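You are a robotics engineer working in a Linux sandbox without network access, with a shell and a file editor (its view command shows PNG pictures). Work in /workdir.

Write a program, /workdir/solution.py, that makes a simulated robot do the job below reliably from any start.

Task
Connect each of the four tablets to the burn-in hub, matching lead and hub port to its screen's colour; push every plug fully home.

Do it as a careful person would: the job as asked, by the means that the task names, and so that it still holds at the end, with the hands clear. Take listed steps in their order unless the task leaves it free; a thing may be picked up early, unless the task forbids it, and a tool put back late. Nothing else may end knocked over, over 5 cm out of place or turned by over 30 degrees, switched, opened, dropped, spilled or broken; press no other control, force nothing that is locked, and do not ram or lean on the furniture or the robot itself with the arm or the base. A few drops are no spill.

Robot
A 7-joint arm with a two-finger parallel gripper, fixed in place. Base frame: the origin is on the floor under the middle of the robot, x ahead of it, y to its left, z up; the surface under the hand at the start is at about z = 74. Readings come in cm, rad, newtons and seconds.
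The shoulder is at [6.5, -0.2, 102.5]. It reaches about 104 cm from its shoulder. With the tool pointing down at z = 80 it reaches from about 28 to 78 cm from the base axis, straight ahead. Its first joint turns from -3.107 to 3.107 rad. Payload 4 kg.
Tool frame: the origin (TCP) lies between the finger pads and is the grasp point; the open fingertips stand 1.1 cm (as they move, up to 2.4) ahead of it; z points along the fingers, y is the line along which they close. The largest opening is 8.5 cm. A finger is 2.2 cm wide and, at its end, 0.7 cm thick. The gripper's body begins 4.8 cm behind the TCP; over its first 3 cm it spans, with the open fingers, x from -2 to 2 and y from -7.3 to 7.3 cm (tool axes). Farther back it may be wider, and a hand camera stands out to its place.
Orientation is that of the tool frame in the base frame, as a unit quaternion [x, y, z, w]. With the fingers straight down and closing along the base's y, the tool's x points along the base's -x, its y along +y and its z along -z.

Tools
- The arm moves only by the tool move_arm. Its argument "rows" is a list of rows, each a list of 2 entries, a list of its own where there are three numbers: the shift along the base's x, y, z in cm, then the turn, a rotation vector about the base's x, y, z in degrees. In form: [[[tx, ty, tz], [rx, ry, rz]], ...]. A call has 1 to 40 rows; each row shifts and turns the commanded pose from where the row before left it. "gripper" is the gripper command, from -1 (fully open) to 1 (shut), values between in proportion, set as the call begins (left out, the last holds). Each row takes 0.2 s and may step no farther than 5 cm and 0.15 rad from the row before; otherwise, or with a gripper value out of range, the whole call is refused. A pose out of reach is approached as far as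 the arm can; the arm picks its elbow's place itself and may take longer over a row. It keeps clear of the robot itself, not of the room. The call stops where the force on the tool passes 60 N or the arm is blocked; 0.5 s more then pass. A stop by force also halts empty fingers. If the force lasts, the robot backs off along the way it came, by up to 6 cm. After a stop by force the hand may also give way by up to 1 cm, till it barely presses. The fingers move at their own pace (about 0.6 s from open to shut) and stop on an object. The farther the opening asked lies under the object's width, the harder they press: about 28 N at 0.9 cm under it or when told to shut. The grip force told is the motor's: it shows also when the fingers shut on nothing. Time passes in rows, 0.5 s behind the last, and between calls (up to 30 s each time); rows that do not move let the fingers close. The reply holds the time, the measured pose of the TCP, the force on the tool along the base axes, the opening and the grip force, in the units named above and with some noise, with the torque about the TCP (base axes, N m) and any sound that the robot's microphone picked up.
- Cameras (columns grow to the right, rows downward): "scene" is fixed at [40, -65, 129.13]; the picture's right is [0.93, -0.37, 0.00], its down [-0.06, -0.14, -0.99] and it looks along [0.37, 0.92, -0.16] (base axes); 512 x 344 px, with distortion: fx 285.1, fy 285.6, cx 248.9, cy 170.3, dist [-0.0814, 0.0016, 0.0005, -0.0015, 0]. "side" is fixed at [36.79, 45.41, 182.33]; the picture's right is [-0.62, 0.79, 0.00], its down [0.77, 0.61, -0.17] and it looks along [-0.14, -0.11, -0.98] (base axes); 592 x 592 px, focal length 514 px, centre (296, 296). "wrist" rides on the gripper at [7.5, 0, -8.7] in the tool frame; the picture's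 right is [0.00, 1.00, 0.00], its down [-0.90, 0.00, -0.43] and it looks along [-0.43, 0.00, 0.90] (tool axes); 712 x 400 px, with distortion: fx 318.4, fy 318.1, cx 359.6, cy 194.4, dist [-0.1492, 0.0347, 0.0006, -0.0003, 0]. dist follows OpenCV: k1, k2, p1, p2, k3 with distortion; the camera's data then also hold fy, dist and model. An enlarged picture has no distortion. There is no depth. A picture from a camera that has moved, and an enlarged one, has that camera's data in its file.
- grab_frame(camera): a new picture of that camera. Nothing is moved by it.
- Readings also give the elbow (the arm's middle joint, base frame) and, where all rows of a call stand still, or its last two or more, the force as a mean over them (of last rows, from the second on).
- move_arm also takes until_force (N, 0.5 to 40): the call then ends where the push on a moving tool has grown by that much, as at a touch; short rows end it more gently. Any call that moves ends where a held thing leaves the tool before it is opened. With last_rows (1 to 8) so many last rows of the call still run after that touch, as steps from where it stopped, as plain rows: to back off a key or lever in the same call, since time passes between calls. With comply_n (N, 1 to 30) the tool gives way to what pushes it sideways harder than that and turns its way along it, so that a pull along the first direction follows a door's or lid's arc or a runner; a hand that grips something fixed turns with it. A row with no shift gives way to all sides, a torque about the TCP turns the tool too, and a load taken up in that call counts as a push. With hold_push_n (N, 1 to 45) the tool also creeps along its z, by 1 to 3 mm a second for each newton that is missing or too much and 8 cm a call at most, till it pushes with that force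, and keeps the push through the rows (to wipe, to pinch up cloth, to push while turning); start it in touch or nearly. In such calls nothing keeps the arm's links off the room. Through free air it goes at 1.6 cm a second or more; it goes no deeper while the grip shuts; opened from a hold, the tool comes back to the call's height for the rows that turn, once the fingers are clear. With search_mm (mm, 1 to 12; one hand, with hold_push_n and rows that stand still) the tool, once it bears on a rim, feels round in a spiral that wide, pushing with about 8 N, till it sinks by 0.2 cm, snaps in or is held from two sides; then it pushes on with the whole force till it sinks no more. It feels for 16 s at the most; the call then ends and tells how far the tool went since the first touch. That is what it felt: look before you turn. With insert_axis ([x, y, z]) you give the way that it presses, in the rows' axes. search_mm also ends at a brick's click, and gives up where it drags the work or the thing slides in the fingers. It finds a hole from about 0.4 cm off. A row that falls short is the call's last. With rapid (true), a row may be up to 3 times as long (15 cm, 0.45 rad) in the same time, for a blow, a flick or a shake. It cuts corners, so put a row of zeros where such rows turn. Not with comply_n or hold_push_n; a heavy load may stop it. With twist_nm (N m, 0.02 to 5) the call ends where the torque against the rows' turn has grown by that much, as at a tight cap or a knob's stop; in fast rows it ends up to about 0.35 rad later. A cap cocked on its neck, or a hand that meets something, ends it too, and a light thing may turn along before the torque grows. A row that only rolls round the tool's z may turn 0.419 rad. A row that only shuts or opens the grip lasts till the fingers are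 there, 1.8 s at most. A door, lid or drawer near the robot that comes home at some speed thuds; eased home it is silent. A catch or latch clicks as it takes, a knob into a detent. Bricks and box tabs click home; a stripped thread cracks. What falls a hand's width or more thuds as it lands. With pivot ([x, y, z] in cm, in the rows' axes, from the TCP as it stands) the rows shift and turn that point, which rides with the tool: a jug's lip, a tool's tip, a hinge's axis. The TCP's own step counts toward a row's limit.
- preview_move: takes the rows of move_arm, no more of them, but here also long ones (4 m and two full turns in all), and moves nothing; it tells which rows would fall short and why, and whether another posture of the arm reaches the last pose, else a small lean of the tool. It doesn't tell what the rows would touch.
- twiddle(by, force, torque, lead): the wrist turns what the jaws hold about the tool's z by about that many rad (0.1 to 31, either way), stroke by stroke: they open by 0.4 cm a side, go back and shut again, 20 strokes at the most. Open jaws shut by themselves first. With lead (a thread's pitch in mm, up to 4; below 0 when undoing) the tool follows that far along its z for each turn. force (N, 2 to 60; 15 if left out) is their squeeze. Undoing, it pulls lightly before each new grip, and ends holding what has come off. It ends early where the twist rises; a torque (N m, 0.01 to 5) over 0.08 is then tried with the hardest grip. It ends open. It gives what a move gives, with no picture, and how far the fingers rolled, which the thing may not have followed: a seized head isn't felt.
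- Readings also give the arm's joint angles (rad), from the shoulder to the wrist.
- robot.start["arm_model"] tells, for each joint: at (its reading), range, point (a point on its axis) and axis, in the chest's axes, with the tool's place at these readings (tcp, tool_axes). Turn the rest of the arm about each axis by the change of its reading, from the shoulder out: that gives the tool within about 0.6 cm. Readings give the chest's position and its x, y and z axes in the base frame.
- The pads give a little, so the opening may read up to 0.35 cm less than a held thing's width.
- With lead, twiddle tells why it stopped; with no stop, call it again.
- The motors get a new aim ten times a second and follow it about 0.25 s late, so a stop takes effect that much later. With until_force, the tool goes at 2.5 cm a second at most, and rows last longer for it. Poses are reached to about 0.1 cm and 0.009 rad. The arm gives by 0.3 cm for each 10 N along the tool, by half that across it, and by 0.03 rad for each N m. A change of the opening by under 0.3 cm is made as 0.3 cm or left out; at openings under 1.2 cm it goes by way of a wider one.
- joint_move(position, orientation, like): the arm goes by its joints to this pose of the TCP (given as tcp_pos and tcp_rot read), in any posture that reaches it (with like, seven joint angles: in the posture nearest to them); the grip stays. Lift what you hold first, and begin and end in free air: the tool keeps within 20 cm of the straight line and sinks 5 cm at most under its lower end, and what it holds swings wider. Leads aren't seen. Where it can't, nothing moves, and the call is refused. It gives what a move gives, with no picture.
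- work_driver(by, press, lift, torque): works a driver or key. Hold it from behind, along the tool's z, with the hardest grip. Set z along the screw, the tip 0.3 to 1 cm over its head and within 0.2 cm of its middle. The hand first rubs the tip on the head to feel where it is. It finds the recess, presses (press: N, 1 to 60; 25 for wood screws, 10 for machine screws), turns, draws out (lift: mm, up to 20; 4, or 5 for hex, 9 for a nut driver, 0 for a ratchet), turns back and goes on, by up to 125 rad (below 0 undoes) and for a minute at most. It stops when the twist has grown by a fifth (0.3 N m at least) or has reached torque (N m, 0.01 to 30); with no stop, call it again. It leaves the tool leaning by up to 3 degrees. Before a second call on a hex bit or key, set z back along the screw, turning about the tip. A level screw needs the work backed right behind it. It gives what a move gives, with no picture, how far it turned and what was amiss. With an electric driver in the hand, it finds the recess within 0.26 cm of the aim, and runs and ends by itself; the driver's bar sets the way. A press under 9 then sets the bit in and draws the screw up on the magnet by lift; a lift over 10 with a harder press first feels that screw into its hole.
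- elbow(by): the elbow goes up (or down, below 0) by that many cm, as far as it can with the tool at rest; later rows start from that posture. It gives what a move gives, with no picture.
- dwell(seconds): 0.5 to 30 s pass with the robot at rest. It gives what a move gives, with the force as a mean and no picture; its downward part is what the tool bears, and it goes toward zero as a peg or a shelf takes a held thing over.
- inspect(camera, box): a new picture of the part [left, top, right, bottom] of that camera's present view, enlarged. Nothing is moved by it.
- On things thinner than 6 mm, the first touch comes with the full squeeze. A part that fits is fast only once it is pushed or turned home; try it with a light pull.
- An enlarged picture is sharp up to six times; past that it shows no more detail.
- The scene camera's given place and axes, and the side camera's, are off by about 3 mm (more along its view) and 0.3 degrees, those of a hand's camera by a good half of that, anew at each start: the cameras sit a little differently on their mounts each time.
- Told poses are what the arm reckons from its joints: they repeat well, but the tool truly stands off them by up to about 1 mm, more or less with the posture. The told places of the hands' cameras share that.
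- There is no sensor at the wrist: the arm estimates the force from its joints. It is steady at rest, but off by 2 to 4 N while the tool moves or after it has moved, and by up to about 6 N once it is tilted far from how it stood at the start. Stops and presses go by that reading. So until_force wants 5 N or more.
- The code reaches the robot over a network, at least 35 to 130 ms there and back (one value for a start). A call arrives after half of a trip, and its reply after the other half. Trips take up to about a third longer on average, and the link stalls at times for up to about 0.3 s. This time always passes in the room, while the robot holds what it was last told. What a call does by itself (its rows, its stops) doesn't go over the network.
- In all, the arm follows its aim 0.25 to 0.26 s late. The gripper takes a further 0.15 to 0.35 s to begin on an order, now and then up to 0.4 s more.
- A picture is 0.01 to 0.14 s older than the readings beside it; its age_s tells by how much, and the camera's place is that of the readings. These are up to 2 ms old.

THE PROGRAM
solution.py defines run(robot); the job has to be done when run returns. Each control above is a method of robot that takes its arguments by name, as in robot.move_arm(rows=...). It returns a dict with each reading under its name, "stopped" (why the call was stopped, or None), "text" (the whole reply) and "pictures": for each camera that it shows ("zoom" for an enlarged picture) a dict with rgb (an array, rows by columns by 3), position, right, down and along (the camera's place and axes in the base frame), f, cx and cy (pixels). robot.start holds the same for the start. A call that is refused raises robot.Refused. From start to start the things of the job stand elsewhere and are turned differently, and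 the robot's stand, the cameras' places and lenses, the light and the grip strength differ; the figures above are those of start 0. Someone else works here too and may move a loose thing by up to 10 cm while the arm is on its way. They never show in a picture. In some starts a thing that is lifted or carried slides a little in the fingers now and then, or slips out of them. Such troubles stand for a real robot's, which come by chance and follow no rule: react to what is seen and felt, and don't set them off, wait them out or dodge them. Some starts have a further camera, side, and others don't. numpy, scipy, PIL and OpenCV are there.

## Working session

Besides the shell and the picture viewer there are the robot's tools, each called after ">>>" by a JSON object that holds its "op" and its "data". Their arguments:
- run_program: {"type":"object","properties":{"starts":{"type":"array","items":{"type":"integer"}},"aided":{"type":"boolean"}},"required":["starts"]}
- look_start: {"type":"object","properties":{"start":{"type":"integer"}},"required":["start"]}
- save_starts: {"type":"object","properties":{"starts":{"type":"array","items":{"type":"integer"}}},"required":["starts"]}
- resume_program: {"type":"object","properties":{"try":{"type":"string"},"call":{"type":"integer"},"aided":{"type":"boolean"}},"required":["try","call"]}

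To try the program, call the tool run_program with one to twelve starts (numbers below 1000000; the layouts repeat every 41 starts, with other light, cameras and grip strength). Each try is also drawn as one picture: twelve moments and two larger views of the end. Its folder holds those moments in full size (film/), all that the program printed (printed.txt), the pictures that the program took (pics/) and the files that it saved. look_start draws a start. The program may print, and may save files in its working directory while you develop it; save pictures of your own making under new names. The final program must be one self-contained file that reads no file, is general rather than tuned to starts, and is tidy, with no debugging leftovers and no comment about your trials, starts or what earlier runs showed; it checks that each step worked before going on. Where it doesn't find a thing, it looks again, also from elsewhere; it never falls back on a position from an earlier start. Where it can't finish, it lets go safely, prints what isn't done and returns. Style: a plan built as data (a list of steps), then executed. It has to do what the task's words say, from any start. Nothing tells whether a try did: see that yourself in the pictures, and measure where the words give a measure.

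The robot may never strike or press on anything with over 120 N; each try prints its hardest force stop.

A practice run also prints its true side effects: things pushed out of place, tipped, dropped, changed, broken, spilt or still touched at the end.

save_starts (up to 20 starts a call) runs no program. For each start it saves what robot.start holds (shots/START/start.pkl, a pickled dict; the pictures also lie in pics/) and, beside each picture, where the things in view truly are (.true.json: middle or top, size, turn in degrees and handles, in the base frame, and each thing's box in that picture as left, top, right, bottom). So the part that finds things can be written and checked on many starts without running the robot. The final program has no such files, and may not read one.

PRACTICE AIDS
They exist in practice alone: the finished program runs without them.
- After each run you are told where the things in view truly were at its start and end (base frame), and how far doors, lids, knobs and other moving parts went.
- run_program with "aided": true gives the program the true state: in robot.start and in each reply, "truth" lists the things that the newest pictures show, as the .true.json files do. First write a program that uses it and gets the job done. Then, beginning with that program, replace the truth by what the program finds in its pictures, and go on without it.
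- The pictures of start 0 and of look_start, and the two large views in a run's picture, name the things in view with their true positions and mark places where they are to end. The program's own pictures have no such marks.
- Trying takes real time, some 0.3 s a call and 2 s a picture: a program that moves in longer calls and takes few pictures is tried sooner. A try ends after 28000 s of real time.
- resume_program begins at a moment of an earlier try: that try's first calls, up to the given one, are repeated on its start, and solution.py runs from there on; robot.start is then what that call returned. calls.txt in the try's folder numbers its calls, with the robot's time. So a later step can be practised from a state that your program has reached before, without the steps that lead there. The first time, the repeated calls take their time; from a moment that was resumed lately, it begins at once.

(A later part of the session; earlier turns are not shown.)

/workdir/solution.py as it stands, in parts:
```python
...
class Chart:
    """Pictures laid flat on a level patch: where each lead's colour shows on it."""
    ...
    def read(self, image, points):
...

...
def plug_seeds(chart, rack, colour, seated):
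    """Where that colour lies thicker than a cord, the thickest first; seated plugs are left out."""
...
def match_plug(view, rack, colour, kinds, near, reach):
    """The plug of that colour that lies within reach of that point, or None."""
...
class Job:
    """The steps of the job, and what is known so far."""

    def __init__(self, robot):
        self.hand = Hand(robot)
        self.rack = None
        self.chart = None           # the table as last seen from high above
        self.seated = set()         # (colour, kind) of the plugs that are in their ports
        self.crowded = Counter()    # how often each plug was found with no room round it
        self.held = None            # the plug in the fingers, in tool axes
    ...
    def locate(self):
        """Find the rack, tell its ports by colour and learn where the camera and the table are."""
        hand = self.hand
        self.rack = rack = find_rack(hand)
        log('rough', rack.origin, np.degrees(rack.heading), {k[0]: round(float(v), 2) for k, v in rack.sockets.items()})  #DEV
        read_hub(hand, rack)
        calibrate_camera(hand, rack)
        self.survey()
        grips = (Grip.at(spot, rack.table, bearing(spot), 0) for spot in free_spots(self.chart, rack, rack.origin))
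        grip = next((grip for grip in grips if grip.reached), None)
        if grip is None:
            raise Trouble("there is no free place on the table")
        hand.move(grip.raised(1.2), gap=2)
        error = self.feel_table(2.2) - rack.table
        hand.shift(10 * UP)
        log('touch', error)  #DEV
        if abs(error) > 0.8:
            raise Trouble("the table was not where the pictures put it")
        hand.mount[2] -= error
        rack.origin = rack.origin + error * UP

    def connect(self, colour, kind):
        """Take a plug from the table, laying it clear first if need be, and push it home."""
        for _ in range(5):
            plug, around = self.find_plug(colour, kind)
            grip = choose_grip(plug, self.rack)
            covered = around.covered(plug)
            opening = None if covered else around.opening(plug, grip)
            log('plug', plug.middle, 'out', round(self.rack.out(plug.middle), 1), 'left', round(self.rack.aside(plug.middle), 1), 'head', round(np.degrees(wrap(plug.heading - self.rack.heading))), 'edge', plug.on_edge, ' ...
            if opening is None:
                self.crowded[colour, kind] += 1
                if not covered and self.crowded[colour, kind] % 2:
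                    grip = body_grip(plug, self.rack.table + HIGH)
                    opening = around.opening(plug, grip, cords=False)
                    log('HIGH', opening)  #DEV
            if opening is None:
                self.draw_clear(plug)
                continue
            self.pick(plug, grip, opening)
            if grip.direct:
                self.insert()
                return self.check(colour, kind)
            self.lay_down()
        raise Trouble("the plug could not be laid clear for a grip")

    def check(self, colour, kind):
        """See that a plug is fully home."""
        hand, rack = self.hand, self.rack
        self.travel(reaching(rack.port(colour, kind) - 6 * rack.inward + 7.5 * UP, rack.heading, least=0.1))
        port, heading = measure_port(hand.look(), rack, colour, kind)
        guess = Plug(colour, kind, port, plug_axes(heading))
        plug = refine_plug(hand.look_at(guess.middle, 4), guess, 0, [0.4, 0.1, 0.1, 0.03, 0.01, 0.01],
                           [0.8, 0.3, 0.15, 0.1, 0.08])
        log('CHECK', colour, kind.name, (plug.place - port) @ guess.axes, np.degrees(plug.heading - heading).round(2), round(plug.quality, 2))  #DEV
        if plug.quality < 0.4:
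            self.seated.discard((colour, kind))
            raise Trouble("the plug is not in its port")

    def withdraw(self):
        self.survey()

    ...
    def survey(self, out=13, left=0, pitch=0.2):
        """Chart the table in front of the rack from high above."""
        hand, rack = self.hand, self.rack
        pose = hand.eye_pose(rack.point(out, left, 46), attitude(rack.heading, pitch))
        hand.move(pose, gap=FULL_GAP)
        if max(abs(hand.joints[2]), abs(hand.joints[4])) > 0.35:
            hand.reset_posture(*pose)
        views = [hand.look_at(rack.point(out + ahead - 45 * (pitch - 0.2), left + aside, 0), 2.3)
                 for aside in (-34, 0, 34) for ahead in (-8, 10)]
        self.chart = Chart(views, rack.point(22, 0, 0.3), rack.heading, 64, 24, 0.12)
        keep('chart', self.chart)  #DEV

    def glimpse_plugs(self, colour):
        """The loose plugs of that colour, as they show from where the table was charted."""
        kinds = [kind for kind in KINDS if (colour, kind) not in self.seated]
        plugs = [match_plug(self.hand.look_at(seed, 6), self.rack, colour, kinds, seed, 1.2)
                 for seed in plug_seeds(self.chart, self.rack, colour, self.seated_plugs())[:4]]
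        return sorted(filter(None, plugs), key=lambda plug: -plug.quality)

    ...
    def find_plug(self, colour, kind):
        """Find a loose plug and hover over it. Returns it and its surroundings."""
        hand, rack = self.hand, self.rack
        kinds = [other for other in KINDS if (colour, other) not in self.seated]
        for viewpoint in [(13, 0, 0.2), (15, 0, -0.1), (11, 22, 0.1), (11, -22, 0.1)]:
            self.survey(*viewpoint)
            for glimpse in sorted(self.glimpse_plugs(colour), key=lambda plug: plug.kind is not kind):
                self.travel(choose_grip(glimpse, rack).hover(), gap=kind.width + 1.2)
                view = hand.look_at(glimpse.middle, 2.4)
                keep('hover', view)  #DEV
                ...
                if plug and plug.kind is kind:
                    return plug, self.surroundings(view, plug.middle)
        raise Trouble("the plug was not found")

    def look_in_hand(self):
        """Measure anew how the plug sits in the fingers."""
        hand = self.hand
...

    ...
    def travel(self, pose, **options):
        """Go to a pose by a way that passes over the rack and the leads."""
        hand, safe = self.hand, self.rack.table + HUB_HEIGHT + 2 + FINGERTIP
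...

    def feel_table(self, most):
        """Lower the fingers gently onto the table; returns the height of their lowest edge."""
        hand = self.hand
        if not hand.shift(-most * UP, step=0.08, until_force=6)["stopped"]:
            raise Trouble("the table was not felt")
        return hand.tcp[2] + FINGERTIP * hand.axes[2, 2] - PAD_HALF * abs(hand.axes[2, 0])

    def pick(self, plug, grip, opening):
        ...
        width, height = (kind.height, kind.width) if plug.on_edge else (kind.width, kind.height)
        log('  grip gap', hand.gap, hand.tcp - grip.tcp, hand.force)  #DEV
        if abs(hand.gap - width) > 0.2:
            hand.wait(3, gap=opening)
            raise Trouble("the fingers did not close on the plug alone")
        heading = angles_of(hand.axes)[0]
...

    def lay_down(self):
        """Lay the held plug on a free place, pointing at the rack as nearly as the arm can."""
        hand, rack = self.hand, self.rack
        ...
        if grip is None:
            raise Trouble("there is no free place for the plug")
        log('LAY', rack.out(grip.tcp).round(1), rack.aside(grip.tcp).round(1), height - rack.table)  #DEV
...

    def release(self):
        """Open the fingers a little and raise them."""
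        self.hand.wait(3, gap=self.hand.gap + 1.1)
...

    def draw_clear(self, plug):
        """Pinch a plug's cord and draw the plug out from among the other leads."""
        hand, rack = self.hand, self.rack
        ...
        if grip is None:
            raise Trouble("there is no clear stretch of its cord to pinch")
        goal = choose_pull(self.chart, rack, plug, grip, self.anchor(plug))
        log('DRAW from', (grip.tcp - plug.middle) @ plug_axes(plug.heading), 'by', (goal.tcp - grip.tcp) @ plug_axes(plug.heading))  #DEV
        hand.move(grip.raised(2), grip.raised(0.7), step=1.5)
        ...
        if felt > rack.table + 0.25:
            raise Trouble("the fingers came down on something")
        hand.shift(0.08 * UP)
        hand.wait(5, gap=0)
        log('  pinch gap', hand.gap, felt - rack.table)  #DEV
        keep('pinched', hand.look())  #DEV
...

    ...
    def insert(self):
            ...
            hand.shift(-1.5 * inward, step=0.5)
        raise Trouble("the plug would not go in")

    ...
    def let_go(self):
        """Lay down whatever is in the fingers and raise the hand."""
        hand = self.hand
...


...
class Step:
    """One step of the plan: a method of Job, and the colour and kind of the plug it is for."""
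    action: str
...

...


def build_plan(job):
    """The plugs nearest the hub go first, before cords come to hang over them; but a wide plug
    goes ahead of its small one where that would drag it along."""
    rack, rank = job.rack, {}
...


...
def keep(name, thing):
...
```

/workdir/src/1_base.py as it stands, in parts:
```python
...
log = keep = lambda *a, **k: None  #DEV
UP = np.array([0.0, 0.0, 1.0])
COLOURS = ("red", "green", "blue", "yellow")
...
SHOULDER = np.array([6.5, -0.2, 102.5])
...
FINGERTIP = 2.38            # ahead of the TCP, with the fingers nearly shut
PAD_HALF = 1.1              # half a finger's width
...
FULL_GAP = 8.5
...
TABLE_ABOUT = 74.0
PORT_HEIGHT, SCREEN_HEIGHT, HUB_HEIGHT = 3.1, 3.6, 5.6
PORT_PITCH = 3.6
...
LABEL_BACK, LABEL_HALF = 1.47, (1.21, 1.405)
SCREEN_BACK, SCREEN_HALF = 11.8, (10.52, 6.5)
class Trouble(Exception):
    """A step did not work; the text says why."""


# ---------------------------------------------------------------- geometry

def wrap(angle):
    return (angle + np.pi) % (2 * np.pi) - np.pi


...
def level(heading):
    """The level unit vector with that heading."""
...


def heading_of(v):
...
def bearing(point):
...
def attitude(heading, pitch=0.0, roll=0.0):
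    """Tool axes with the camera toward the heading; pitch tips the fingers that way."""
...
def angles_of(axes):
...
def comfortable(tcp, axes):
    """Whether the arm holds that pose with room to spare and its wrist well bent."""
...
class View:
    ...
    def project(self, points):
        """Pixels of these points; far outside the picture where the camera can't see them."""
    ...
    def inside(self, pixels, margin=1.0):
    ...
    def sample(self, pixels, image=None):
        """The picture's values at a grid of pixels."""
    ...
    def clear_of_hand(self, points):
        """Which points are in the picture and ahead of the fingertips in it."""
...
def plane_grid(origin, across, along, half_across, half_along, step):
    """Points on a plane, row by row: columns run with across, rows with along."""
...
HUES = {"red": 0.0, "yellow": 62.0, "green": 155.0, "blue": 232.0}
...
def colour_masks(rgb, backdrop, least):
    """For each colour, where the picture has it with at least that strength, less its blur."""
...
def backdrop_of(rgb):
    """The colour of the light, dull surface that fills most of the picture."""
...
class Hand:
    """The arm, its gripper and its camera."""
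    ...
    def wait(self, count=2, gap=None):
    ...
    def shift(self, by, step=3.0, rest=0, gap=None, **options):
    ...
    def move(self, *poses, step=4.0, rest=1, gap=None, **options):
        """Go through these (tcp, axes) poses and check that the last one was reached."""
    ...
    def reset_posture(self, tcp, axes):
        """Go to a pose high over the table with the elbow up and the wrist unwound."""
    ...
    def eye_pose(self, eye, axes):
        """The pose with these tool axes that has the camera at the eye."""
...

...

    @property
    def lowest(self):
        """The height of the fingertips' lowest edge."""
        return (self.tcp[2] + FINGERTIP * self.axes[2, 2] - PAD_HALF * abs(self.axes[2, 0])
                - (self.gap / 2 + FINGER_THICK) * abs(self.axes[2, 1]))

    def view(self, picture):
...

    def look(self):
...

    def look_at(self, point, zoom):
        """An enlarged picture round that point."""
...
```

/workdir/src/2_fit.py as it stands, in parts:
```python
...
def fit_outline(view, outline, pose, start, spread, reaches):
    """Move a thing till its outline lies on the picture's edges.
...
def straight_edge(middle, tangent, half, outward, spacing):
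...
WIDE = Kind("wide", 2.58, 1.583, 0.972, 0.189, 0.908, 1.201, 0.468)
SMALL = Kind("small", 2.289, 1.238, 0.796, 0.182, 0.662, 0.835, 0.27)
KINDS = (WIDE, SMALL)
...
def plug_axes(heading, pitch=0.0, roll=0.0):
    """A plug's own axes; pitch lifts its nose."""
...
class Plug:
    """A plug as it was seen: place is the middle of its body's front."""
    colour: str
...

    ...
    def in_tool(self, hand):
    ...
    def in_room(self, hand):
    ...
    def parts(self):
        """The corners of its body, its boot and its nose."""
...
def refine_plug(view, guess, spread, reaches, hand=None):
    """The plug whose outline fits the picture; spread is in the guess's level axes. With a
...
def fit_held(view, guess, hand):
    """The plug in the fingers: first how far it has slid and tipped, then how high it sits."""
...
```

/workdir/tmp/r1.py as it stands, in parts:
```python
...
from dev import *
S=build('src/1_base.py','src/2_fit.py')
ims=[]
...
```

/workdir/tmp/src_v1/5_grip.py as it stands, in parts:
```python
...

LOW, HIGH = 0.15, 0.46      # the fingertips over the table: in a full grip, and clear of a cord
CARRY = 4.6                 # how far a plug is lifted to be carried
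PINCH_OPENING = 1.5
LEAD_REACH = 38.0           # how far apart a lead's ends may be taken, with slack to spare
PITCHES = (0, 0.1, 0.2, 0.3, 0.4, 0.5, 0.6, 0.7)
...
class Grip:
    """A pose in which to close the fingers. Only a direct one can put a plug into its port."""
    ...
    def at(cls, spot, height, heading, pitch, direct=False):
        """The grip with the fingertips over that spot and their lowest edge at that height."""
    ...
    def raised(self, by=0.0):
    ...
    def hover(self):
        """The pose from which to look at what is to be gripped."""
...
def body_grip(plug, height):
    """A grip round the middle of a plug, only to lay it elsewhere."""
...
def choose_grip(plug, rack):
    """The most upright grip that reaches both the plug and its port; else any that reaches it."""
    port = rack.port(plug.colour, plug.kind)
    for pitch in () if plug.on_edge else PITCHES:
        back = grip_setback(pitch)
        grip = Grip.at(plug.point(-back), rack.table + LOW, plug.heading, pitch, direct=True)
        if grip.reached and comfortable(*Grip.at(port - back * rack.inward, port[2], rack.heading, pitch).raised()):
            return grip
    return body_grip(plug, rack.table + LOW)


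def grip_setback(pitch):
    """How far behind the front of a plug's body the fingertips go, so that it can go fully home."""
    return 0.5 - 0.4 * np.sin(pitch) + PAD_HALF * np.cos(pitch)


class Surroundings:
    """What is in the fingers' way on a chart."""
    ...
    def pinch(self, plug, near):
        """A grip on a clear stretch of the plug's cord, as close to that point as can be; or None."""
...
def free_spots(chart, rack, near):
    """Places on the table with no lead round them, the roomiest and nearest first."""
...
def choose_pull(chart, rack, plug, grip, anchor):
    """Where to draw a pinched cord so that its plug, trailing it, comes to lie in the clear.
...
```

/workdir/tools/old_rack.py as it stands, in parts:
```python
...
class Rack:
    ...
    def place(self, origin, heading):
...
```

```bash
cd /workdir && cat > src/3_rack.py <<'E'


# ---------------------------------------------------------------- the rack

class Rack:
    """Where the rack stands: origin is the middle of its front, at the ports' height.
    ports holds, for each plug's colour and kind, that plug as it is to sit when fully home."""

    def __init__(self, origin, heading):
        self.origin, self.heading, self.ports = origin, heading, {}

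    @property
    def inward(self):
        return level(self.heading)

    @property
    def left(self):
        return level(self.heading + np.pi / 2)

    @property
    def table(self):
        return self.origin[2] - PORT_HEIGHT

    def point(self, out, left, height):
        """The point that far in front of the rack, to the left, and over the table."""
        return self.origin - out * self.inward + left * self.left + (height - PORT_HEIGHT) * UP

    def out(self, points):
        return (self.origin - points) @ self.inward

    def aside(self, points):
        return (points - self.origin) @ self.left

    def set_port(self, colour, kind, place, heading):
        self.ports[colour, kind] = Plug(colour, kind, place, plug_axes(heading))

    def move_port(self, key, place, heading):
        """Put a port right; the hub's other ports go along with it."""
        old = self.ports[key]
        for other in [(colour, WIDE) for colour in COLOURS] if old.kind is WIDE else [key]:
            offset = (self.ports[other].place - old.place) @ old.axes
            self.set_port(*other, place + plug_axes(heading) @ offset, heading)

    def lift(self, by):
        self.origin = self.origin + by * UP
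        for port in self.ports.values():
            port.place = port.place + by * UP


def find_screens(view):
    """The screens in a picture from above: colour -> (middle, long way, whether it shows whole)."""
    step = 0.3
    below = np.append(view.position[:2], TABLE_ABOUT + SCREEN_HEIGHT)
    grid = plane_grid(below, level(0), level(np.pi / 2), 90, 90, step)
    pixels = view.project(grid)
    seen = view.inside(pixels)
    well_seen = ndimage.binary_erosion(view.clear_of_hand(grid), iterations=2)
    screens = {}
    for colour, mask in colour_masks(view.sample(pixels), backdrop_of(view.rgb), 0.3).items():
        mask = cv2.morphologyEx((mask & seen).astype(np.uint8), cv2.MORPH_OPEN, np.ones((5, 5)))
        for contour in sorted(cv2.findContours(mask, cv2.RETR_EXTERNAL, cv2.CHAIN_APPROX_NONE)[0],
                              key=cv2.contourArea):
            (column, row), sides, degrees = cv2.minAreaRect(contour)
            short, long = sorted(step * np.array(sides))
            if cv2.contourArea(contour) * step ** 2 > 70 and 7 < short < 16 and long < 26:
                whole = well_seen[contour[:, 0, 1], contour[:, 0, 0]].all() and short > 11.5 and long > 19.5
                way = level(np.radians(degrees + 90 * (sides[1] > sides[0])))
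                screens[colour] = grid[round(row), round(column)], way, whole
    return screens


def rack_by_screens(screens):
    """The rack and the tablets' ports as the screens place them; the hub is mid-row."""
    middles = np.array([middle for middle, _, _ in screens.values()])
    middle = middles.mean(0)
    inward = np.append(np.linalg.svd((middles - middle)[:, :2])[2][1], 0)
    inward *= np.sign(inward @ (middle - SHOULDER))
    drop = (PORT_HEIGHT - SCREEN_HEIGHT) * UP
    rack = Rack(middle - SCREEN_BACK * inward + drop, heading_of(inward))
    for colour, (middle, way, whole) in screens.items():
        askew = whole and abs(way @ rack.left) > 0.05
        way = way * np.sign(way @ inward) if askew else inward
        rack.set_port(colour, SMALL, middle - SCREEN_BACK * way + drop, heading_of(way))
    return rack


def find_rack(hand):
    """Look round from above until all four screens have shown whole."""
    def pose(facing, radius):
        eye = np.append((SHOULDER + radius * level(facing))[:2], TABLE_ABOUT + 50)
        return hand.eye_pose(eye, attitude(facing, 0.55))

    facing = bearing(hand.tcp)
    hand.reset_posture(*pose(facing, 50))
    glimpsed, whole, rack = {}, {}, None
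    for turn, radius in [(0, 50), (0, 54), (0.3, 58), (-0.3, 58), (0.6, 50), (-0.6, 50),
                         (0, 46), (1.1, 50), (-1.1, 50), (0, 64)]:
        try:
            if rack is None:
                hand.move(pose(facing + turn, radius), gap=FULL_GAP)
            else:
                hand.move(hand.eye_pose(rack.point(6, 20 * turn, radius), attitude(rack.heading, 0.55)))
        except Trouble:
            continue
        screens = find_screens(hand.look())
        glimpsed.update(screens)
        whole.update({colour: screen for colour, screen in screens.items() if screen[2]})
        log('screens', turn, radius, list(glimpsed), list(whole))  #DEV
        if len(glimpsed) == len(COLOURS):
            rack = rack_by_screens({**glimpsed, **whole})
        elif glimpsed:
            facing = bearing(np.mean([middle for middle, _, _ in glimpsed.values()], axis=0))
        if len(whole) == len(COLOURS):
            break
    if rack is None:
        raise Trouble("the four screens were not all found")
    return rack


def find_labels(view, rack):
    """The coloured labels on top of the hub, one over each port: colour -> middle."""
    step, area = 0.1, 4 * LABEL_HALF[0] * LABEL_HALF[1]
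    grid = plane_grid(rack.point(-LABEL_BACK, 0, HUB_HEIGHT), rack.left, rack.inward, 12, 12, step)
    seen = view.clear_of_hand(grid)
    labels = {}
    for colour, mask in colour_masks(view.sample(view.project(grid)), backdrop_of(view.rgb), 0.2).items():
        _, _, stats, middles = cv2.connectedComponentsWithStats((mask & seen).astype(np.uint8))
        for (_, _, width, depth, count), (column, row) in zip(stats[1:], middles[1:]):
            if count * step ** 2 > 0.7 * area and width * step < 3.6 and depth * step < 3.3:
                labels[colour] = grid[round(row), round(column)]
    return labels


def read_hub(hand, rack):
    """Read the colours and places of the hub's ports off its labels."""
    labels = {}
    for out, left, height in [(2, 0, 15), (4, 3, 19), (0, -3, 19), (6, -5, 13), (3, 6, 13), (8, 0, 25)]:
        try:
            hand.move(reaching(rack.point(out, left, height), rack.heading), rest=2)
        except Trouble:
            continue
        labels.update(find_labels(hand.look(), rack))
        if len(labels) == len(COLOURS):
            break
    else:
        raise Trouble("the hub's four labels were not all found")
    row = sorted(COLOURS, key=lambda colour: rack.aside(labels[colour]))
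    heading = heading_of(labels[row[-1]] - labels[row[0]]) - np.pi / 2
    middle = np.mean(list(labels.values()), axis=0) + (PORT_HEIGHT - HUB_HEIGHT) * UP
    for i, colour in enumerate(row):
        rack.set_port(colour, WIDE, middle + plug_axes(heading) @ [-LABEL_BACK, (i - 1.5) * PORT_PITCH, 0], heading)


def marks_outline(rack, port):
    """The edges of the coloured marks over a port, in that port's axes: the hub's four labels
    for a wide plug, the tablet's screen for a small one."""
    if port.kind is WIDE:
        marks = [(colour, (rack.ports[colour, WIDE].place - port.place) @ port.axes
                  + [LABEL_BACK, 0, HUB_HEIGHT - PORT_HEIGHT], LABEL_HALF) for colour in COLOURS]
    else:
        marks = [(port.colour, [SCREEN_BACK, 0, SCREEN_HEIGHT - PORT_HEIGHT], SCREEN_HALF)]
    edges, hues = [], []
    for colour, middle, half in marks:
        for i, sign in ((0, -1), (0, 1), (1, -1), (1, 1)):
            outward = sign * np.eye(3)[i]
            edges.append(straight_edge(middle + half[i] * outward, np.eye(3)[1 - i], half[1 - i] - 0.35,
                                       outward, 0.2))
            hues += [HUES[colour]] * len(edges[-1])
    edges = np.concatenate(edges)
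    return edges[:, 0], edges[:, 1], edges[:, 2], np.array(hues)


def measure_port(view, rack, key):
    """Measure a port by the marks over it, and return it."""
    port = rack.ports[key]
    edges = marks_outline(rack, port)
    x, covariance, share = fit_outline(
        view, lambda *_: edges, lambda x: (x[:3], plug_axes(x[3])),
        np.append(port.place, port.heading), [1.0, 1.0, 0.3, 0.05], [2.0, 1.0, 0.5, 0.2, 0.12, 0.1])
    doubt = np.sqrt(np.trace(covariance[:3, :3]))
    log('  port', key[0], key[1].name, (x[:3] - port.place) @ port.axes, round(np.degrees(wrap(x[3] - port.heading)), 2), round(share, 2), round(doubt, 3))  #DEV
    keep('port', (view, port))  #DEV
    if share < 0.4 or doubt > 0.1:
        raise PortLost(f"the marks over the {port.colour} port could not be measured")
    rack.move_port(key, x[:3], x[3])
    return rack.ports[key]


def calibrate_camera(hand, rack):
    """Measure the hub with the hand spun three ways; the differences tell where the camera sits."""
    key, terms, places = (COLOURS[0], WIDE), [], []
    middle = np.mean([rack.ports[colour, WIDE].place for colour in COLOURS], axis=0)
    tcp, axes = reaching(middle - 2 * rack.inward + 12 * UP, rack.heading)
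    for spin in (1.5, 0, -1.5):
        try:
            hand.move((tcp, axes @ Rotation.from_rotvec([0, 0, spin]).as_matrix()), rest=2)
            places.append(measure_port(hand.look(), rack, key).place)
            terms.append(np.hstack([np.eye(3), -hand.axes[:, :2]]))
        except Trouble:
            continue
    if len(places) < 2:
        raise Trouble("the hub could not be measured")
    x = np.linalg.lstsq(np.vstack(terms), np.concatenate(places), rcond=None)[0]
    log('camera', x[3:], np.vstack(terms) @ x - np.concatenate(places))  #DEV
    rack.lift(x[2] - rack.origin[2])
    rack.move_port(key, x[:3], rack.ports[key].heading)
    rack.origin = rack.origin + rack.inward * np.clip(-rack.out(x[:3]), -1, 1)
    hand.mount[:2] += x[3:]


def reaching(tcp, heading, least=0.0):
    """The pose at that place and heading with the least pitch that the arm holds well."""
    for pitch in least + np.array([0, 0.1, 0.2, 0.3, 0.4, 0.5, 0.6, -0.1, -0.2, -0.3]):
        if comfortable(tcp, attitude(heading, pitch)):
            return tcp, attitude(heading, pitch)
    raise Trouble("a place is out of reach")
E
python - <<'E'
def sub(f,a,b,n=1):
    s=open(f).read(); assert s.count(a)>=1,(f,a); s=s.replace(a,b) if n==0 else s.replace(a,b,n); open(f,'w').write(s)
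sub('src/1_base.py','''    """A step did not work; the text says why."""
''','''    """A step did not work; the text says why."""


class PortLost(Trouble):
    """A port is not where it was last seen."""
''')
sub('src/2_fit.py','''    @property
    def middle(self):''','''    @property
    def key(self):
        return self.colour, self.kind

    @property
    def middle(self):''')
sub('src/2_fit.py','''    """A plug as it was seen: place''','''    """A plug where it is or is to be: place''')
sub('src/5_grip.py','''    port = rack.port(plug.colour, plug.kind)
    for pitch in () if plug.on_edge else PITCHES:
        back = grip_setback(pitch)
        grip = Grip.at(plug.point(-back), rack.table + LOW, plug.heading, pitch, direct=True)
        if grip.reached and comfortable(*Grip.at(port - back * rack.inward, port[2], rack.heading, pitch).raised()):
            return grip
    return body_grip(plug, rack.table + LOW)


def grip_setback(pitch):
    """How far behind the front of a plug's body the fingertips go, so that it can go fully home."""
    return 0.5 - 0.4 * np.sin(pitch) + PAD_HALF * np.cos(pitch)
''','''    port = rack.ports[plug.key]
    for pitch in () if plug.on_edge else PITCHES:
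        grip = direct_grip(plug, rack.table + LOW, pitch)
        if grip.reached and comfortable(*direct_grip(port, port.place[2], pitch).raised()):
            return grip
    return body_grip(plug, rack.table + LOW)


def direct_grip(plug, height, pitch):
    """The grip far enough behind the front of a plug's body for it to go fully home."""
    back = 0.5 - 0.4 * np.sin(pitch) + PAD_HALF * np.cos(pitch)
    return Grip.at(plug.point(-back), height, plug.heading, pitch, direct=True)


def sits_well(held):
    """Whether a plug, given in tool axes, is held firmly and can go home with the fingers clear."""
    tip, shank, middle = (np.array([[PAD_HALF, 0, FINGERTIP], [PAD_HALF, 0, FINGERTIP - 2.8], [0, 0, FINGERTIP]])
                          - held.place) @ held.axes
    return max(tip[0], shank[0]) < -0.15 and min(tip[2], middle[2]) < 0 and middle[0] > -held.kind.length
''')
sub('src/5_grip.py','''LOW, HIGH = 0.15, 0.46      # the fingertips over the table: in a full grip, and clear of a cord
''','''LOW = 0.15                  # the fingertips over the table in a full grip
HIGH = {WIDE: 0.46, SMALL: 0.36}    # and in a grip over a cord that lies alongside
''')
E
cat > src/6_job.py <<'E'


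# ---------------------------------------------------------------- the job

VIEWPOINTS = [(13, 0, 0.2), (15, 0, -0.1), (11, 22, 0.1), (11, -22, 0.1)]       # out, left, pitch
AIMS = [(0, 0), (0, 0), (0, -0.15), (0, 0.15), (0.12, 0), (-0.12, 0)]           # left, up


class Job:
    """The steps of the job, and what is known so far."""

    def __init__(self, robot):
        self.hand = Hand(robot)
        self.rack = None
        self.chart = None           # the table as last seen from high above
        self.pushed = set()         # colour and kind of the plugs that may be in their ports
        self.seated = set()         # and of those that were seen to be fully home
        self.crowded = Counter()    # how often each plug was found with no room round it
        self.held = None            # the plug in the fingers, in tool axes

    # ---- steps

    def locate(self):
        """Find the rack, tell its ports by colour and learn where the camera and the table are."""
        hand = self.hand
        rack = find_rack(hand)
        log('rough', rack.origin, np.degrees(rack.heading), {k[0]: (round(float(rack.aside(v.place)), 2), round(np.degrees(wrap(v.heading - rack.heading)), 1)) for k, v in rack.ports.items()})  #DEV
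        read_hub(hand, rack)
        calibrate_camera(hand, rack)
        self.rack = rack
        self.survey()
        grips = (Grip.at(spot, rack.table, bearing(spot), 0) for spot in free_spots(self.chart, rack, rack.origin))
        grip = next((grip for grip in grips if grip.reached), None)
        if grip is None:
            raise Trouble("there is no free place on the table")
        hand.move(grip.raised(1.5), gap=2)
        error = self.feel_table(3) - rack.table
        hand.shift(10 * UP)
        log('touch', error)  #DEV
        if abs(error) > 1.1:
            raise Trouble("the table was not where the pictures put it")
        hand.mount[2] -= error
        rack.lift(error)

    def connect(self, key):
        """Take a plug from the table, laying it clear first if need be, and push it home."""
        if key in self.pushed and self.confirm(key):
            return
        for _ in range(5):
            if self.take(key):
                self.insert(key)
                return self.check(key)
        raise Trouble("the plug could not be laid clear for a grip")

    def check(self, key):
        if key not in self.pushed or not self.confirm(key):
            raise Trouble("the plug is not in its port")

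    def withdraw(self):
        """Raise the open hand clear of everything."""
        if self.rack is not None:
            self.hand.move(self.overview(*VIEWPOINTS[0]), gap=FULL_GAP)

    # ---- looking

    def plugs_in_ports(self):
        return [self.rack.ports[key] for key in self.pushed]

    def loose_kinds(self, colour):
        return [kind for kind in KINDS if (colour, kind) not in self.pushed]

    def anchor(self, plug):
        """Where the other end of that plug's lead is plugged in, or None."""
        other = plug.colour, WIDE if plug.kind is SMALL else SMALL
        return self.rack.ports[other].place if other in self.pushed else None

    def overview(self, out, left, pitch):
        return self.hand.eye_pose(self.rack.point(out, left, 46), attitude(self.rack.heading, pitch))

    def survey(self, viewpoint=VIEWPOINTS[0]):
        """Chart the table in front of the rack from high above."""
        hand, rack, (out, left, pitch) = self.hand, self.rack, viewpoint
        hand.move(self.overview(*viewpoint), gap=FULL_GAP)
        if max(abs(hand.joints[2]), abs(hand.joints[4])) > 0.35:
            hand.reset_posture(*self.overview(*viewpoint))
        views = [hand.look_at(rack.point(out + ahead - 45 * (pitch - 0.2), left + aside, 0), 2.3)
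                 for aside in (-34, 0, 34) for ahead in (-8, 10)]
        self.chart = Chart(views, rack.point(22, 0, 0.3), rack.heading, 64, 24, 0.12)
        keep('chart', self.chart)  #DEV

    def glimpse_plugs(self, colour):
        """The loose plugs of that colour, as they show from where the table was charted."""
        plugs = [match_plug(self.hand.look_at(seed, 6), self.rack, colour, self.loose_kinds(colour), seed, 1.2)
                 for seed in plug_seeds(self.chart, self.rack, colour, self.plugs_in_ports())[:4]]
        return sorted(filter(None, plugs), key=lambda plug: -plug.quality)

    def surroundings(self, view, point):
        chart = Chart([view], np.append(point[:2], self.rack.table + 0.25), 0, 6, 6, 0.05)
        return Surroundings(chart, self.rack, self.plugs_in_ports())

    def find_plug(self, colour, kind):
        """Find a loose plug and hover over it. Returns it and its surroundings."""
        hand, rack = self.hand, self.rack
        for viewpoint in VIEWPOINTS:
            self.survey(viewpoint)
            for glimpse in sorted(self.glimpse_plugs(colour), key=lambda plug: plug.kind is not kind):
                self.travel(choose_grip(glimpse, rack).hover(), gap=kind.width + 1.2)
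                view = hand.look_at(glimpse.middle, 2.4)
                keep('hover', view)  #DEV
                plug = match_plug(view, rack, colour, self.loose_kinds(colour), glimpse.middle, 1.5)
                if plug and plug.kind is kind:
                    return plug, self.surroundings(view, plug.middle)
        raise Trouble("the plug was not found")

    def look_in_hand(self):
        """Measure anew how the plug sits in the fingers."""
        hand = self.hand
        guess = self.held.in_room(hand)
        view = hand.look_at(guess.point(-0.9), 3.6)
        plug = fit_held(view, guess, hand)
        log('  held', plug.colour, plug.kind.name, (plug.place - guess.place) @ plug_axes(guess.heading), 'tip', (plug.point(plug.kind.nose) - guess.point(plug.kind.nose)) @ plug_axes(guess.heading), np.degrees(Rotation.from_matrix(guess.axes.T @ plug.axes).as_rotvec()).round(1), round(plug.quality, 2))  #DEV
        keep('held', (view, guess, plug, hand.tcp, hand.axes, hand.gap))  #DEV
        if plug.quality > 0.6:
            self.held = plug.in_tool(hand)
        if plug.quality <= 0.6 or not sits_well(self.held):
            raise Trouble("the plug has slid in the fingers")

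    def look_in_port(self, key):
        """The plug as it sits in its port, or None."""
        hand, port = self.hand, self.rack.ports[key]
        self.travel(reaching(port.point(-6) + 7.5 * UP, port.heading, least=0.1))
        port = measure_port(hand.look(), self.rack, key)
        view = hand.look_at(port.middle, 3.6)
        plug = refine_plug(view, port, [0.4, 0.1, 0.1, 0.03, 0.02, 0.01], [1.0, 0.4, 0.15, 0.1, 0.08])
        log('CHECK', key[0], key[1].name, (plug.place - port.place) @ port.axes, np.degrees(plug.heading - port.heading).round(2), round(plug.quality, 2))  #DEV
        keep('seat', (view, port, plug, hand.tcp, hand.axes, hand.gap))  #DEV
        return plug if plug.quality > 0.5 else None

    def confirm(self, key):
        """See whether a plug is in its port, and press it home if it stands out."""
        self.seated.discard(key)
        for _ in range(3):
            plug = self.look_in_port(key)
            if plug is None:
                self.pushed.discard(key)
                return False
            port = self.rack.ports[key]
            if (port.place - plug.place) @ port.axes[:, 0] < 0.1:
                self.seated.add(key)
                return True
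            self.press_home(plug, port)
        raise Trouble("the plug would not go fully home")

    # ---- handling

    def travel(self, pose, **options):
        """Go to a pose by a way that passes over the rack and the leads."""
        hand, safe = self.hand, self.rack.table + HUB_HEIGHT + 2 + FINGERTIP
        way = [(np.append(tcp[:2], max(tcp[2], safe)), axes) for tcp, axes in ((hand.tcp, hand.axes), pose)]
        hand.move(*way, pose, rest=2, **options)

    def feel_table(self, most):
        """Lower the fingers gently onto the table; returns the height of their lowest edge."""
        if not self.hand.shift(-most * UP, step=0.08, until_force=6)["stopped"]:
            raise Trouble("the table was not felt")
        return self.hand.lowest

    def take(self, key):
        """Pick a plug up for its port. Where that can't be, move it to a better place and return False."""
        plug, around = self.find_plug(*key)
        grip = choose_grip(plug, self.rack)
        covered = around.covered(plug)
        opening = None if covered else around.opening(plug, grip)
        log('plug', plug.middle, 'out', round(self.rack.out(plug.middle), 1), 'left', round(self.rack.aside(plug.middle), 1), 'head', round(np.degrees(wrap(plug.heading - self.rack.heading))), 'edge', plug.on_edge, 'pitch', angles_of(grip.axes)[1].round(2), 'direct', grip.direct, 'covered', covered, opening and round(opening, 1))  #DEV
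        if opening is None:
            self.crowded[key] += 1
            if not covered and self.crowded[key] % 3 == 1:
                grip = body_grip(plug, self.rack.table + HIGH[plug.kind])
                opening = around.opening(plug, grip, cords=False)
                log('HIGH', opening)  #DEV
        if opening is None:
            self.draw_clear(plug)
            return False
        self.pick(plug, grip, opening)
        if not grip.direct:
            self.lay_down()
        return grip.direct

    def close_on(self, grip, opening, width):
        """Come down to a grip and close on a thing of that width."""
        hand = self.hand
        hand.move(grip.raised(2), gap=opening, rest=2)
        hand.move(grip.raised(), step=0.3, until_force=12)
        hand.wait(4, gap=0)
        log('  grip gap', hand.gap, hand.tcp - grip.tcp, hand.force)  #DEV
        if abs(hand.gap - width) > 0.2:
            hand.wait(3, gap=opening)
            raise Trouble("the fingers did not close on the plug alone")

    def pick(self, plug, grip, opening):
        """Close on a plug that lies on the table and lift it."""
        hand, kind = self.hand, plug.kind
        width, height = (kind.height, kind.width) if plug.on_edge else (kind.width, kind.height)
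        self.close_on(grip, opening, width)
        heading = angles_of(hand.axes)[0]
        heading += np.pi * (abs(wrap(plug.heading - heading)) > np.pi / 2)
        middle = plug.middle - hand.axes[:, 1] * ((plug.middle - hand.tcp) @ hand.axes[:, 1])
        middle[2] = self.rack.table + (height - 0.06) / 2
        self.held = replace(plug, place=middle + kind.length / 2 * level(heading),
                            axes=plug_axes(heading, 0, np.pi / 2 * plug.on_edge)).in_tool(hand)
        hand.move((hand.tcp + CARRY * UP, hand.axes), step=1.5)

    def lay_down(self):
        """Lay the held plug on a free place, pointing at the rack as nearly as the arm can."""
        hand, rack = self.hand, self.rack
        plug, anchor = self.held.in_room(hand), self.anchor(self.held)
        heading, pitch, _ = angles_of(hand.axes)
        under = hand.lowest - min(corners[:, 2].min() for corners in plug.parts())
        height = rack.table + max(under + 0.1, LOW)
        grips = (Grip.at(spot, height, heading + rack.heading - plug.heading + turn, pitch)
                 for turn in (0, 0.8, -0.8, 1.6, -1.6) for spot in free_spots(self.chart, rack, hand.tcp)[:150]
                 if anchor is None or np.linalg.norm(spot - anchor) < LEAD_REACH)
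        grip = next((grip for grip in grips if grip.reached), None)
        if grip is None:
            raise Trouble("there is no free place for the plug")
        log('LAY', rack.out(grip.tcp).round(1), rack.aside(grip.tcp).round(1), height - rack.table)  #DEV
        hand.move((np.append(hand.tcp[:2], max(hand.tcp[2], grip.tcp[2] + CARRY)), hand.axes),
                  grip.raised(CARRY), grip.raised(1.5), step=2.5)
        hand.shift(-1.5 * UP, step=0.3, until_force=8)
        self.release()

    def release(self):
        """Open the fingers a little and raise them."""
        self.hand.wait(4, gap=self.hand.gap + 1.1)
        self.held = None
        self.hand.shift(5 * UP, step=1.5)

    def draw_clear(self, plug):
        """Pinch a plug's cord and draw the plug out from among the other leads."""
        hand, rack = self.hand, self.rack
        grip = Surroundings(self.chart, rack, self.plugs_in_ports()).pinch(plug, plug.point(-plug.kind.length - 2))
        if grip is not None:
            spot = grip.tcp + FINGERTIP * grip.axes[:, 2]
            self.travel(grip.hover(), gap=PINCH_OPENING)
            view = hand.look_at(spot, 2.4)
            keep('pinch', view)  #DEV
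            grip = self.surroundings(view, spot).pinch(plug, spot)
        if grip is None:
            raise Trouble("there is no clear stretch of its cord to pinch")
        goal = choose_pull(self.chart, rack, plug, grip, self.anchor(plug))
        log('DRAW from', (grip.tcp - plug.middle) @ plug_axes(plug.heading), 'by', (goal.tcp - grip.tcp) @ plug_axes(plug.heading))  #DEV
        hand.move(grip.raised(2), grip.raised(0.7), step=1.5)
        if self.feel_table(1.2) > rack.table + 0.25:
            raise Trouble("the fingers came down on something")
        hand.shift(0.08 * UP)
        hand.wait(5, gap=0)
        log('  pinch gap', hand.gap)  #DEV
        if hand.gap < 0.08:
            raise Trouble("the fingers missed the cord")
        hand.move(grip.raised(1.2), goal.raised(1.0), goal.raised(), step=0.8)
        self.release()

    def offer(self, port, out, up=0.0):
        """The pose that has the held plug level and facing the port, its tip that far out and up."""
        along = self.held.axes[:, 0]
        axes = attitude(port.heading, np.arctan2(along[2], along[0]))
        return port.point(-out) + up * UP - axes @ self.held.point(self.held.kind.nose), axes

    def insert(self, key):
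        """Carry the held plug to its port, push it in and let go."""
        hand, rack = self.hand, self.rack
        hand.move(self.offer(rack.ports[key], 5, 2), step=2.5)
        port = measure_port(hand.look(), rack, key)
        for left, up in AIMS:
            hand.move(self.offer(port, 1.7, 1.5), step=1.5, rest=2)
            self.look_in_hand()
            port = measure_port(hand.look(), rack, key)
            aim = replace(port, place=port.place + port.axes @ [0, left, up])
            hand.move(self.offer(aim, 0.9, 1), self.offer(aim, 0.75), step=0.7)
            if self.push(aim) > 0.35:
                self.pushed.add(key)
                return self.release()
            hand.shift(-1.5 * port.axes[:, 0], step=0.5)
        raise Trouble("the plug would not go in")

    def push(self, port):
        """Push the held plug in step by step, steering till it has entered, until it snaps or
        sticks; then ease off. Returns how deep it went."""
        hand, inward = self.hand, port.axes[:, 0]

        def progress():
            offset = self.held.in_room(hand).point(port.kind.nose) - port.place
            return offset @ inward, offset - (offset @ inward) * inward

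        (depth, miss), resting, snapped = progress(), hand.force, False
        asked = depth
        while depth < port.kind.nose + 0.4:
            reply = hand.shift(0.2 * inward - (0.5 * miss if depth < 0 else 0))
            asked += 0.2
            depth, miss = progress()
            log('  push', round(asked, 2), round(depth, 3), ((hand.force - resting) @ port.axes).round(1), (miss @ port.axes)[1:], 'SNAP' * ('snap' in reply['text']))  #DEV
            stuck = asked - depth > np.clip(0.15 + 3 * depth, 0.45, 2.4) or (resting - hand.force) @ inward > 45
            if snapped or stuck or reply["stopped"] or np.linalg.norm(miss) > 0.4:
                break
            snapped = "snap" in reply["text"]
        if not reply["stopped"]:
            hand.shift((depth - asked + 0.05) * inward, step=0.3)
        return port.kind.nose if snapped else depth

    def press_home(self, plug, port):
        """Take a new hold of a plug that stands out of its port, and push it on."""
        height = plug.place[2] - plug.kind.height / 2 + LOW
        grips = [direct_grip(plug, height, pitch) for pitch in PITCHES]
        grip = next((grip for grip in grips if comfortable(*grip.raised())), grips[0])
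        self.travel(grip.raised(4), gap=plug.kind.width + 1)
        self.close_on(grip, plug.kind.width + 1, plug.kind.width)
        self.held = plug.in_tool(self.hand)
        self.push(port)
        self.release()

    def let_go(self):
        """Lay down whatever is in the fingers and raise the hand."""
        if self.held is not None and self.hand.gap > 0.15:
            try:
                return self.lay_down()
            except Trouble:
                if self.hand.gap > 0.15:
                    self.hand.shift((self.rack.table + HIGH[WIDE] - self.hand.lowest) * UP, step=0.3, until_force=8)
        self.release()


# ---------------------------------------------------------------- the plan

TRIES = 6


@dataclass(frozen=True)
class Step:
    """One step of the plan: a method of Job, and the colour and kind of the plug it is for."""
    action: str
    key: tuple = None

    def __str__(self):
        return f"{self.action} the {self.key[1].name} {self.key[0]} plug" if self.key else self.action

    def run(self, job):
        return getattr(job, self.action)(*([self.key] if self.key else []))


def build_plan(job):
    """The plugs nearest the hub go first, before cords come to hang over them; but a wide plug
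    goes ahead of its small one where that would drag it along. At the end all are checked."""
    rack, rank = job.rack, {}
    job.survey()
    for colour in COLOURS:
        seen = {plug.kind: plug.middle for plug in reversed(job.glimpse_plugs(colour))}
        for kind in KINDS:
            rank[colour, kind] = np.linalg.norm(seen[kind] - rack.origin) if kind in seen else np.inf
        if WIDE in seen and np.linalg.norm(seen[WIDE] - rack.ports[colour, SMALL].place) > LEAD_REACH:
            rank[colour, WIDE] = min(rank[colour, WIDE], rank[colour, SMALL] - 0.01)
    keys = sorted(rank, key=rank.get)
    log('plan', [(c, k.name, round(min(99, float(rank[c, k])))) for c, k in keys])  #DEV
    along_rack = sorted(keys, key=lambda key: rack.aside(rack.ports[key].place))
    return [Step("connect", key) for key in keys] + [Step("check", key) for key in along_rack]


def execute(job, plan):
    """Run the steps. One that fails is tried again after the other plugs, ahead of the checks."""
    queue, failures = list(plan), Counter()
    while queue:
        step = queue.pop(0)
        log('==', step, failures[step.key])  #DEV
        try:
            step.run(job)
        except (Trouble, job.hand.robot.Refused) as trouble:
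            log('TROUBLE', trouble)  #DEV
            print(f"Could not {step}: {trouble}.")
            job.let_go()
            failures[step.key] += 1
            if failures[step.key] < TRIES:
                again = [Step("connect", step.key) if step.key else step]
                checks = [other for other in plan if other.action == "check"]
                queue = [other for other in queue if other not in checks] + again + checks
            if isinstance(trouble, PortLost) and step.key:
                queue.insert(0, Step("locate"))


def run(robot):
    job = Job(robot)
    execute(job, [Step("locate")])
    if job.rack is not None:
        execute(job, build_plan(job))
    execute(job, [Step("withdraw")])
    missing = [f"{kind.name} {colour}" for colour in COLOURS for kind in KINDS if (colour, kind) not in job.seated]
    print(f"Not done; these plugs are not home: {', '.join(missing)}." if missing else "All eight plugs are home.")
E
tools/make.sh dev; python -m pyflakes solution.py 2>/dev/null | head
```

```text
1428 solution.py
```

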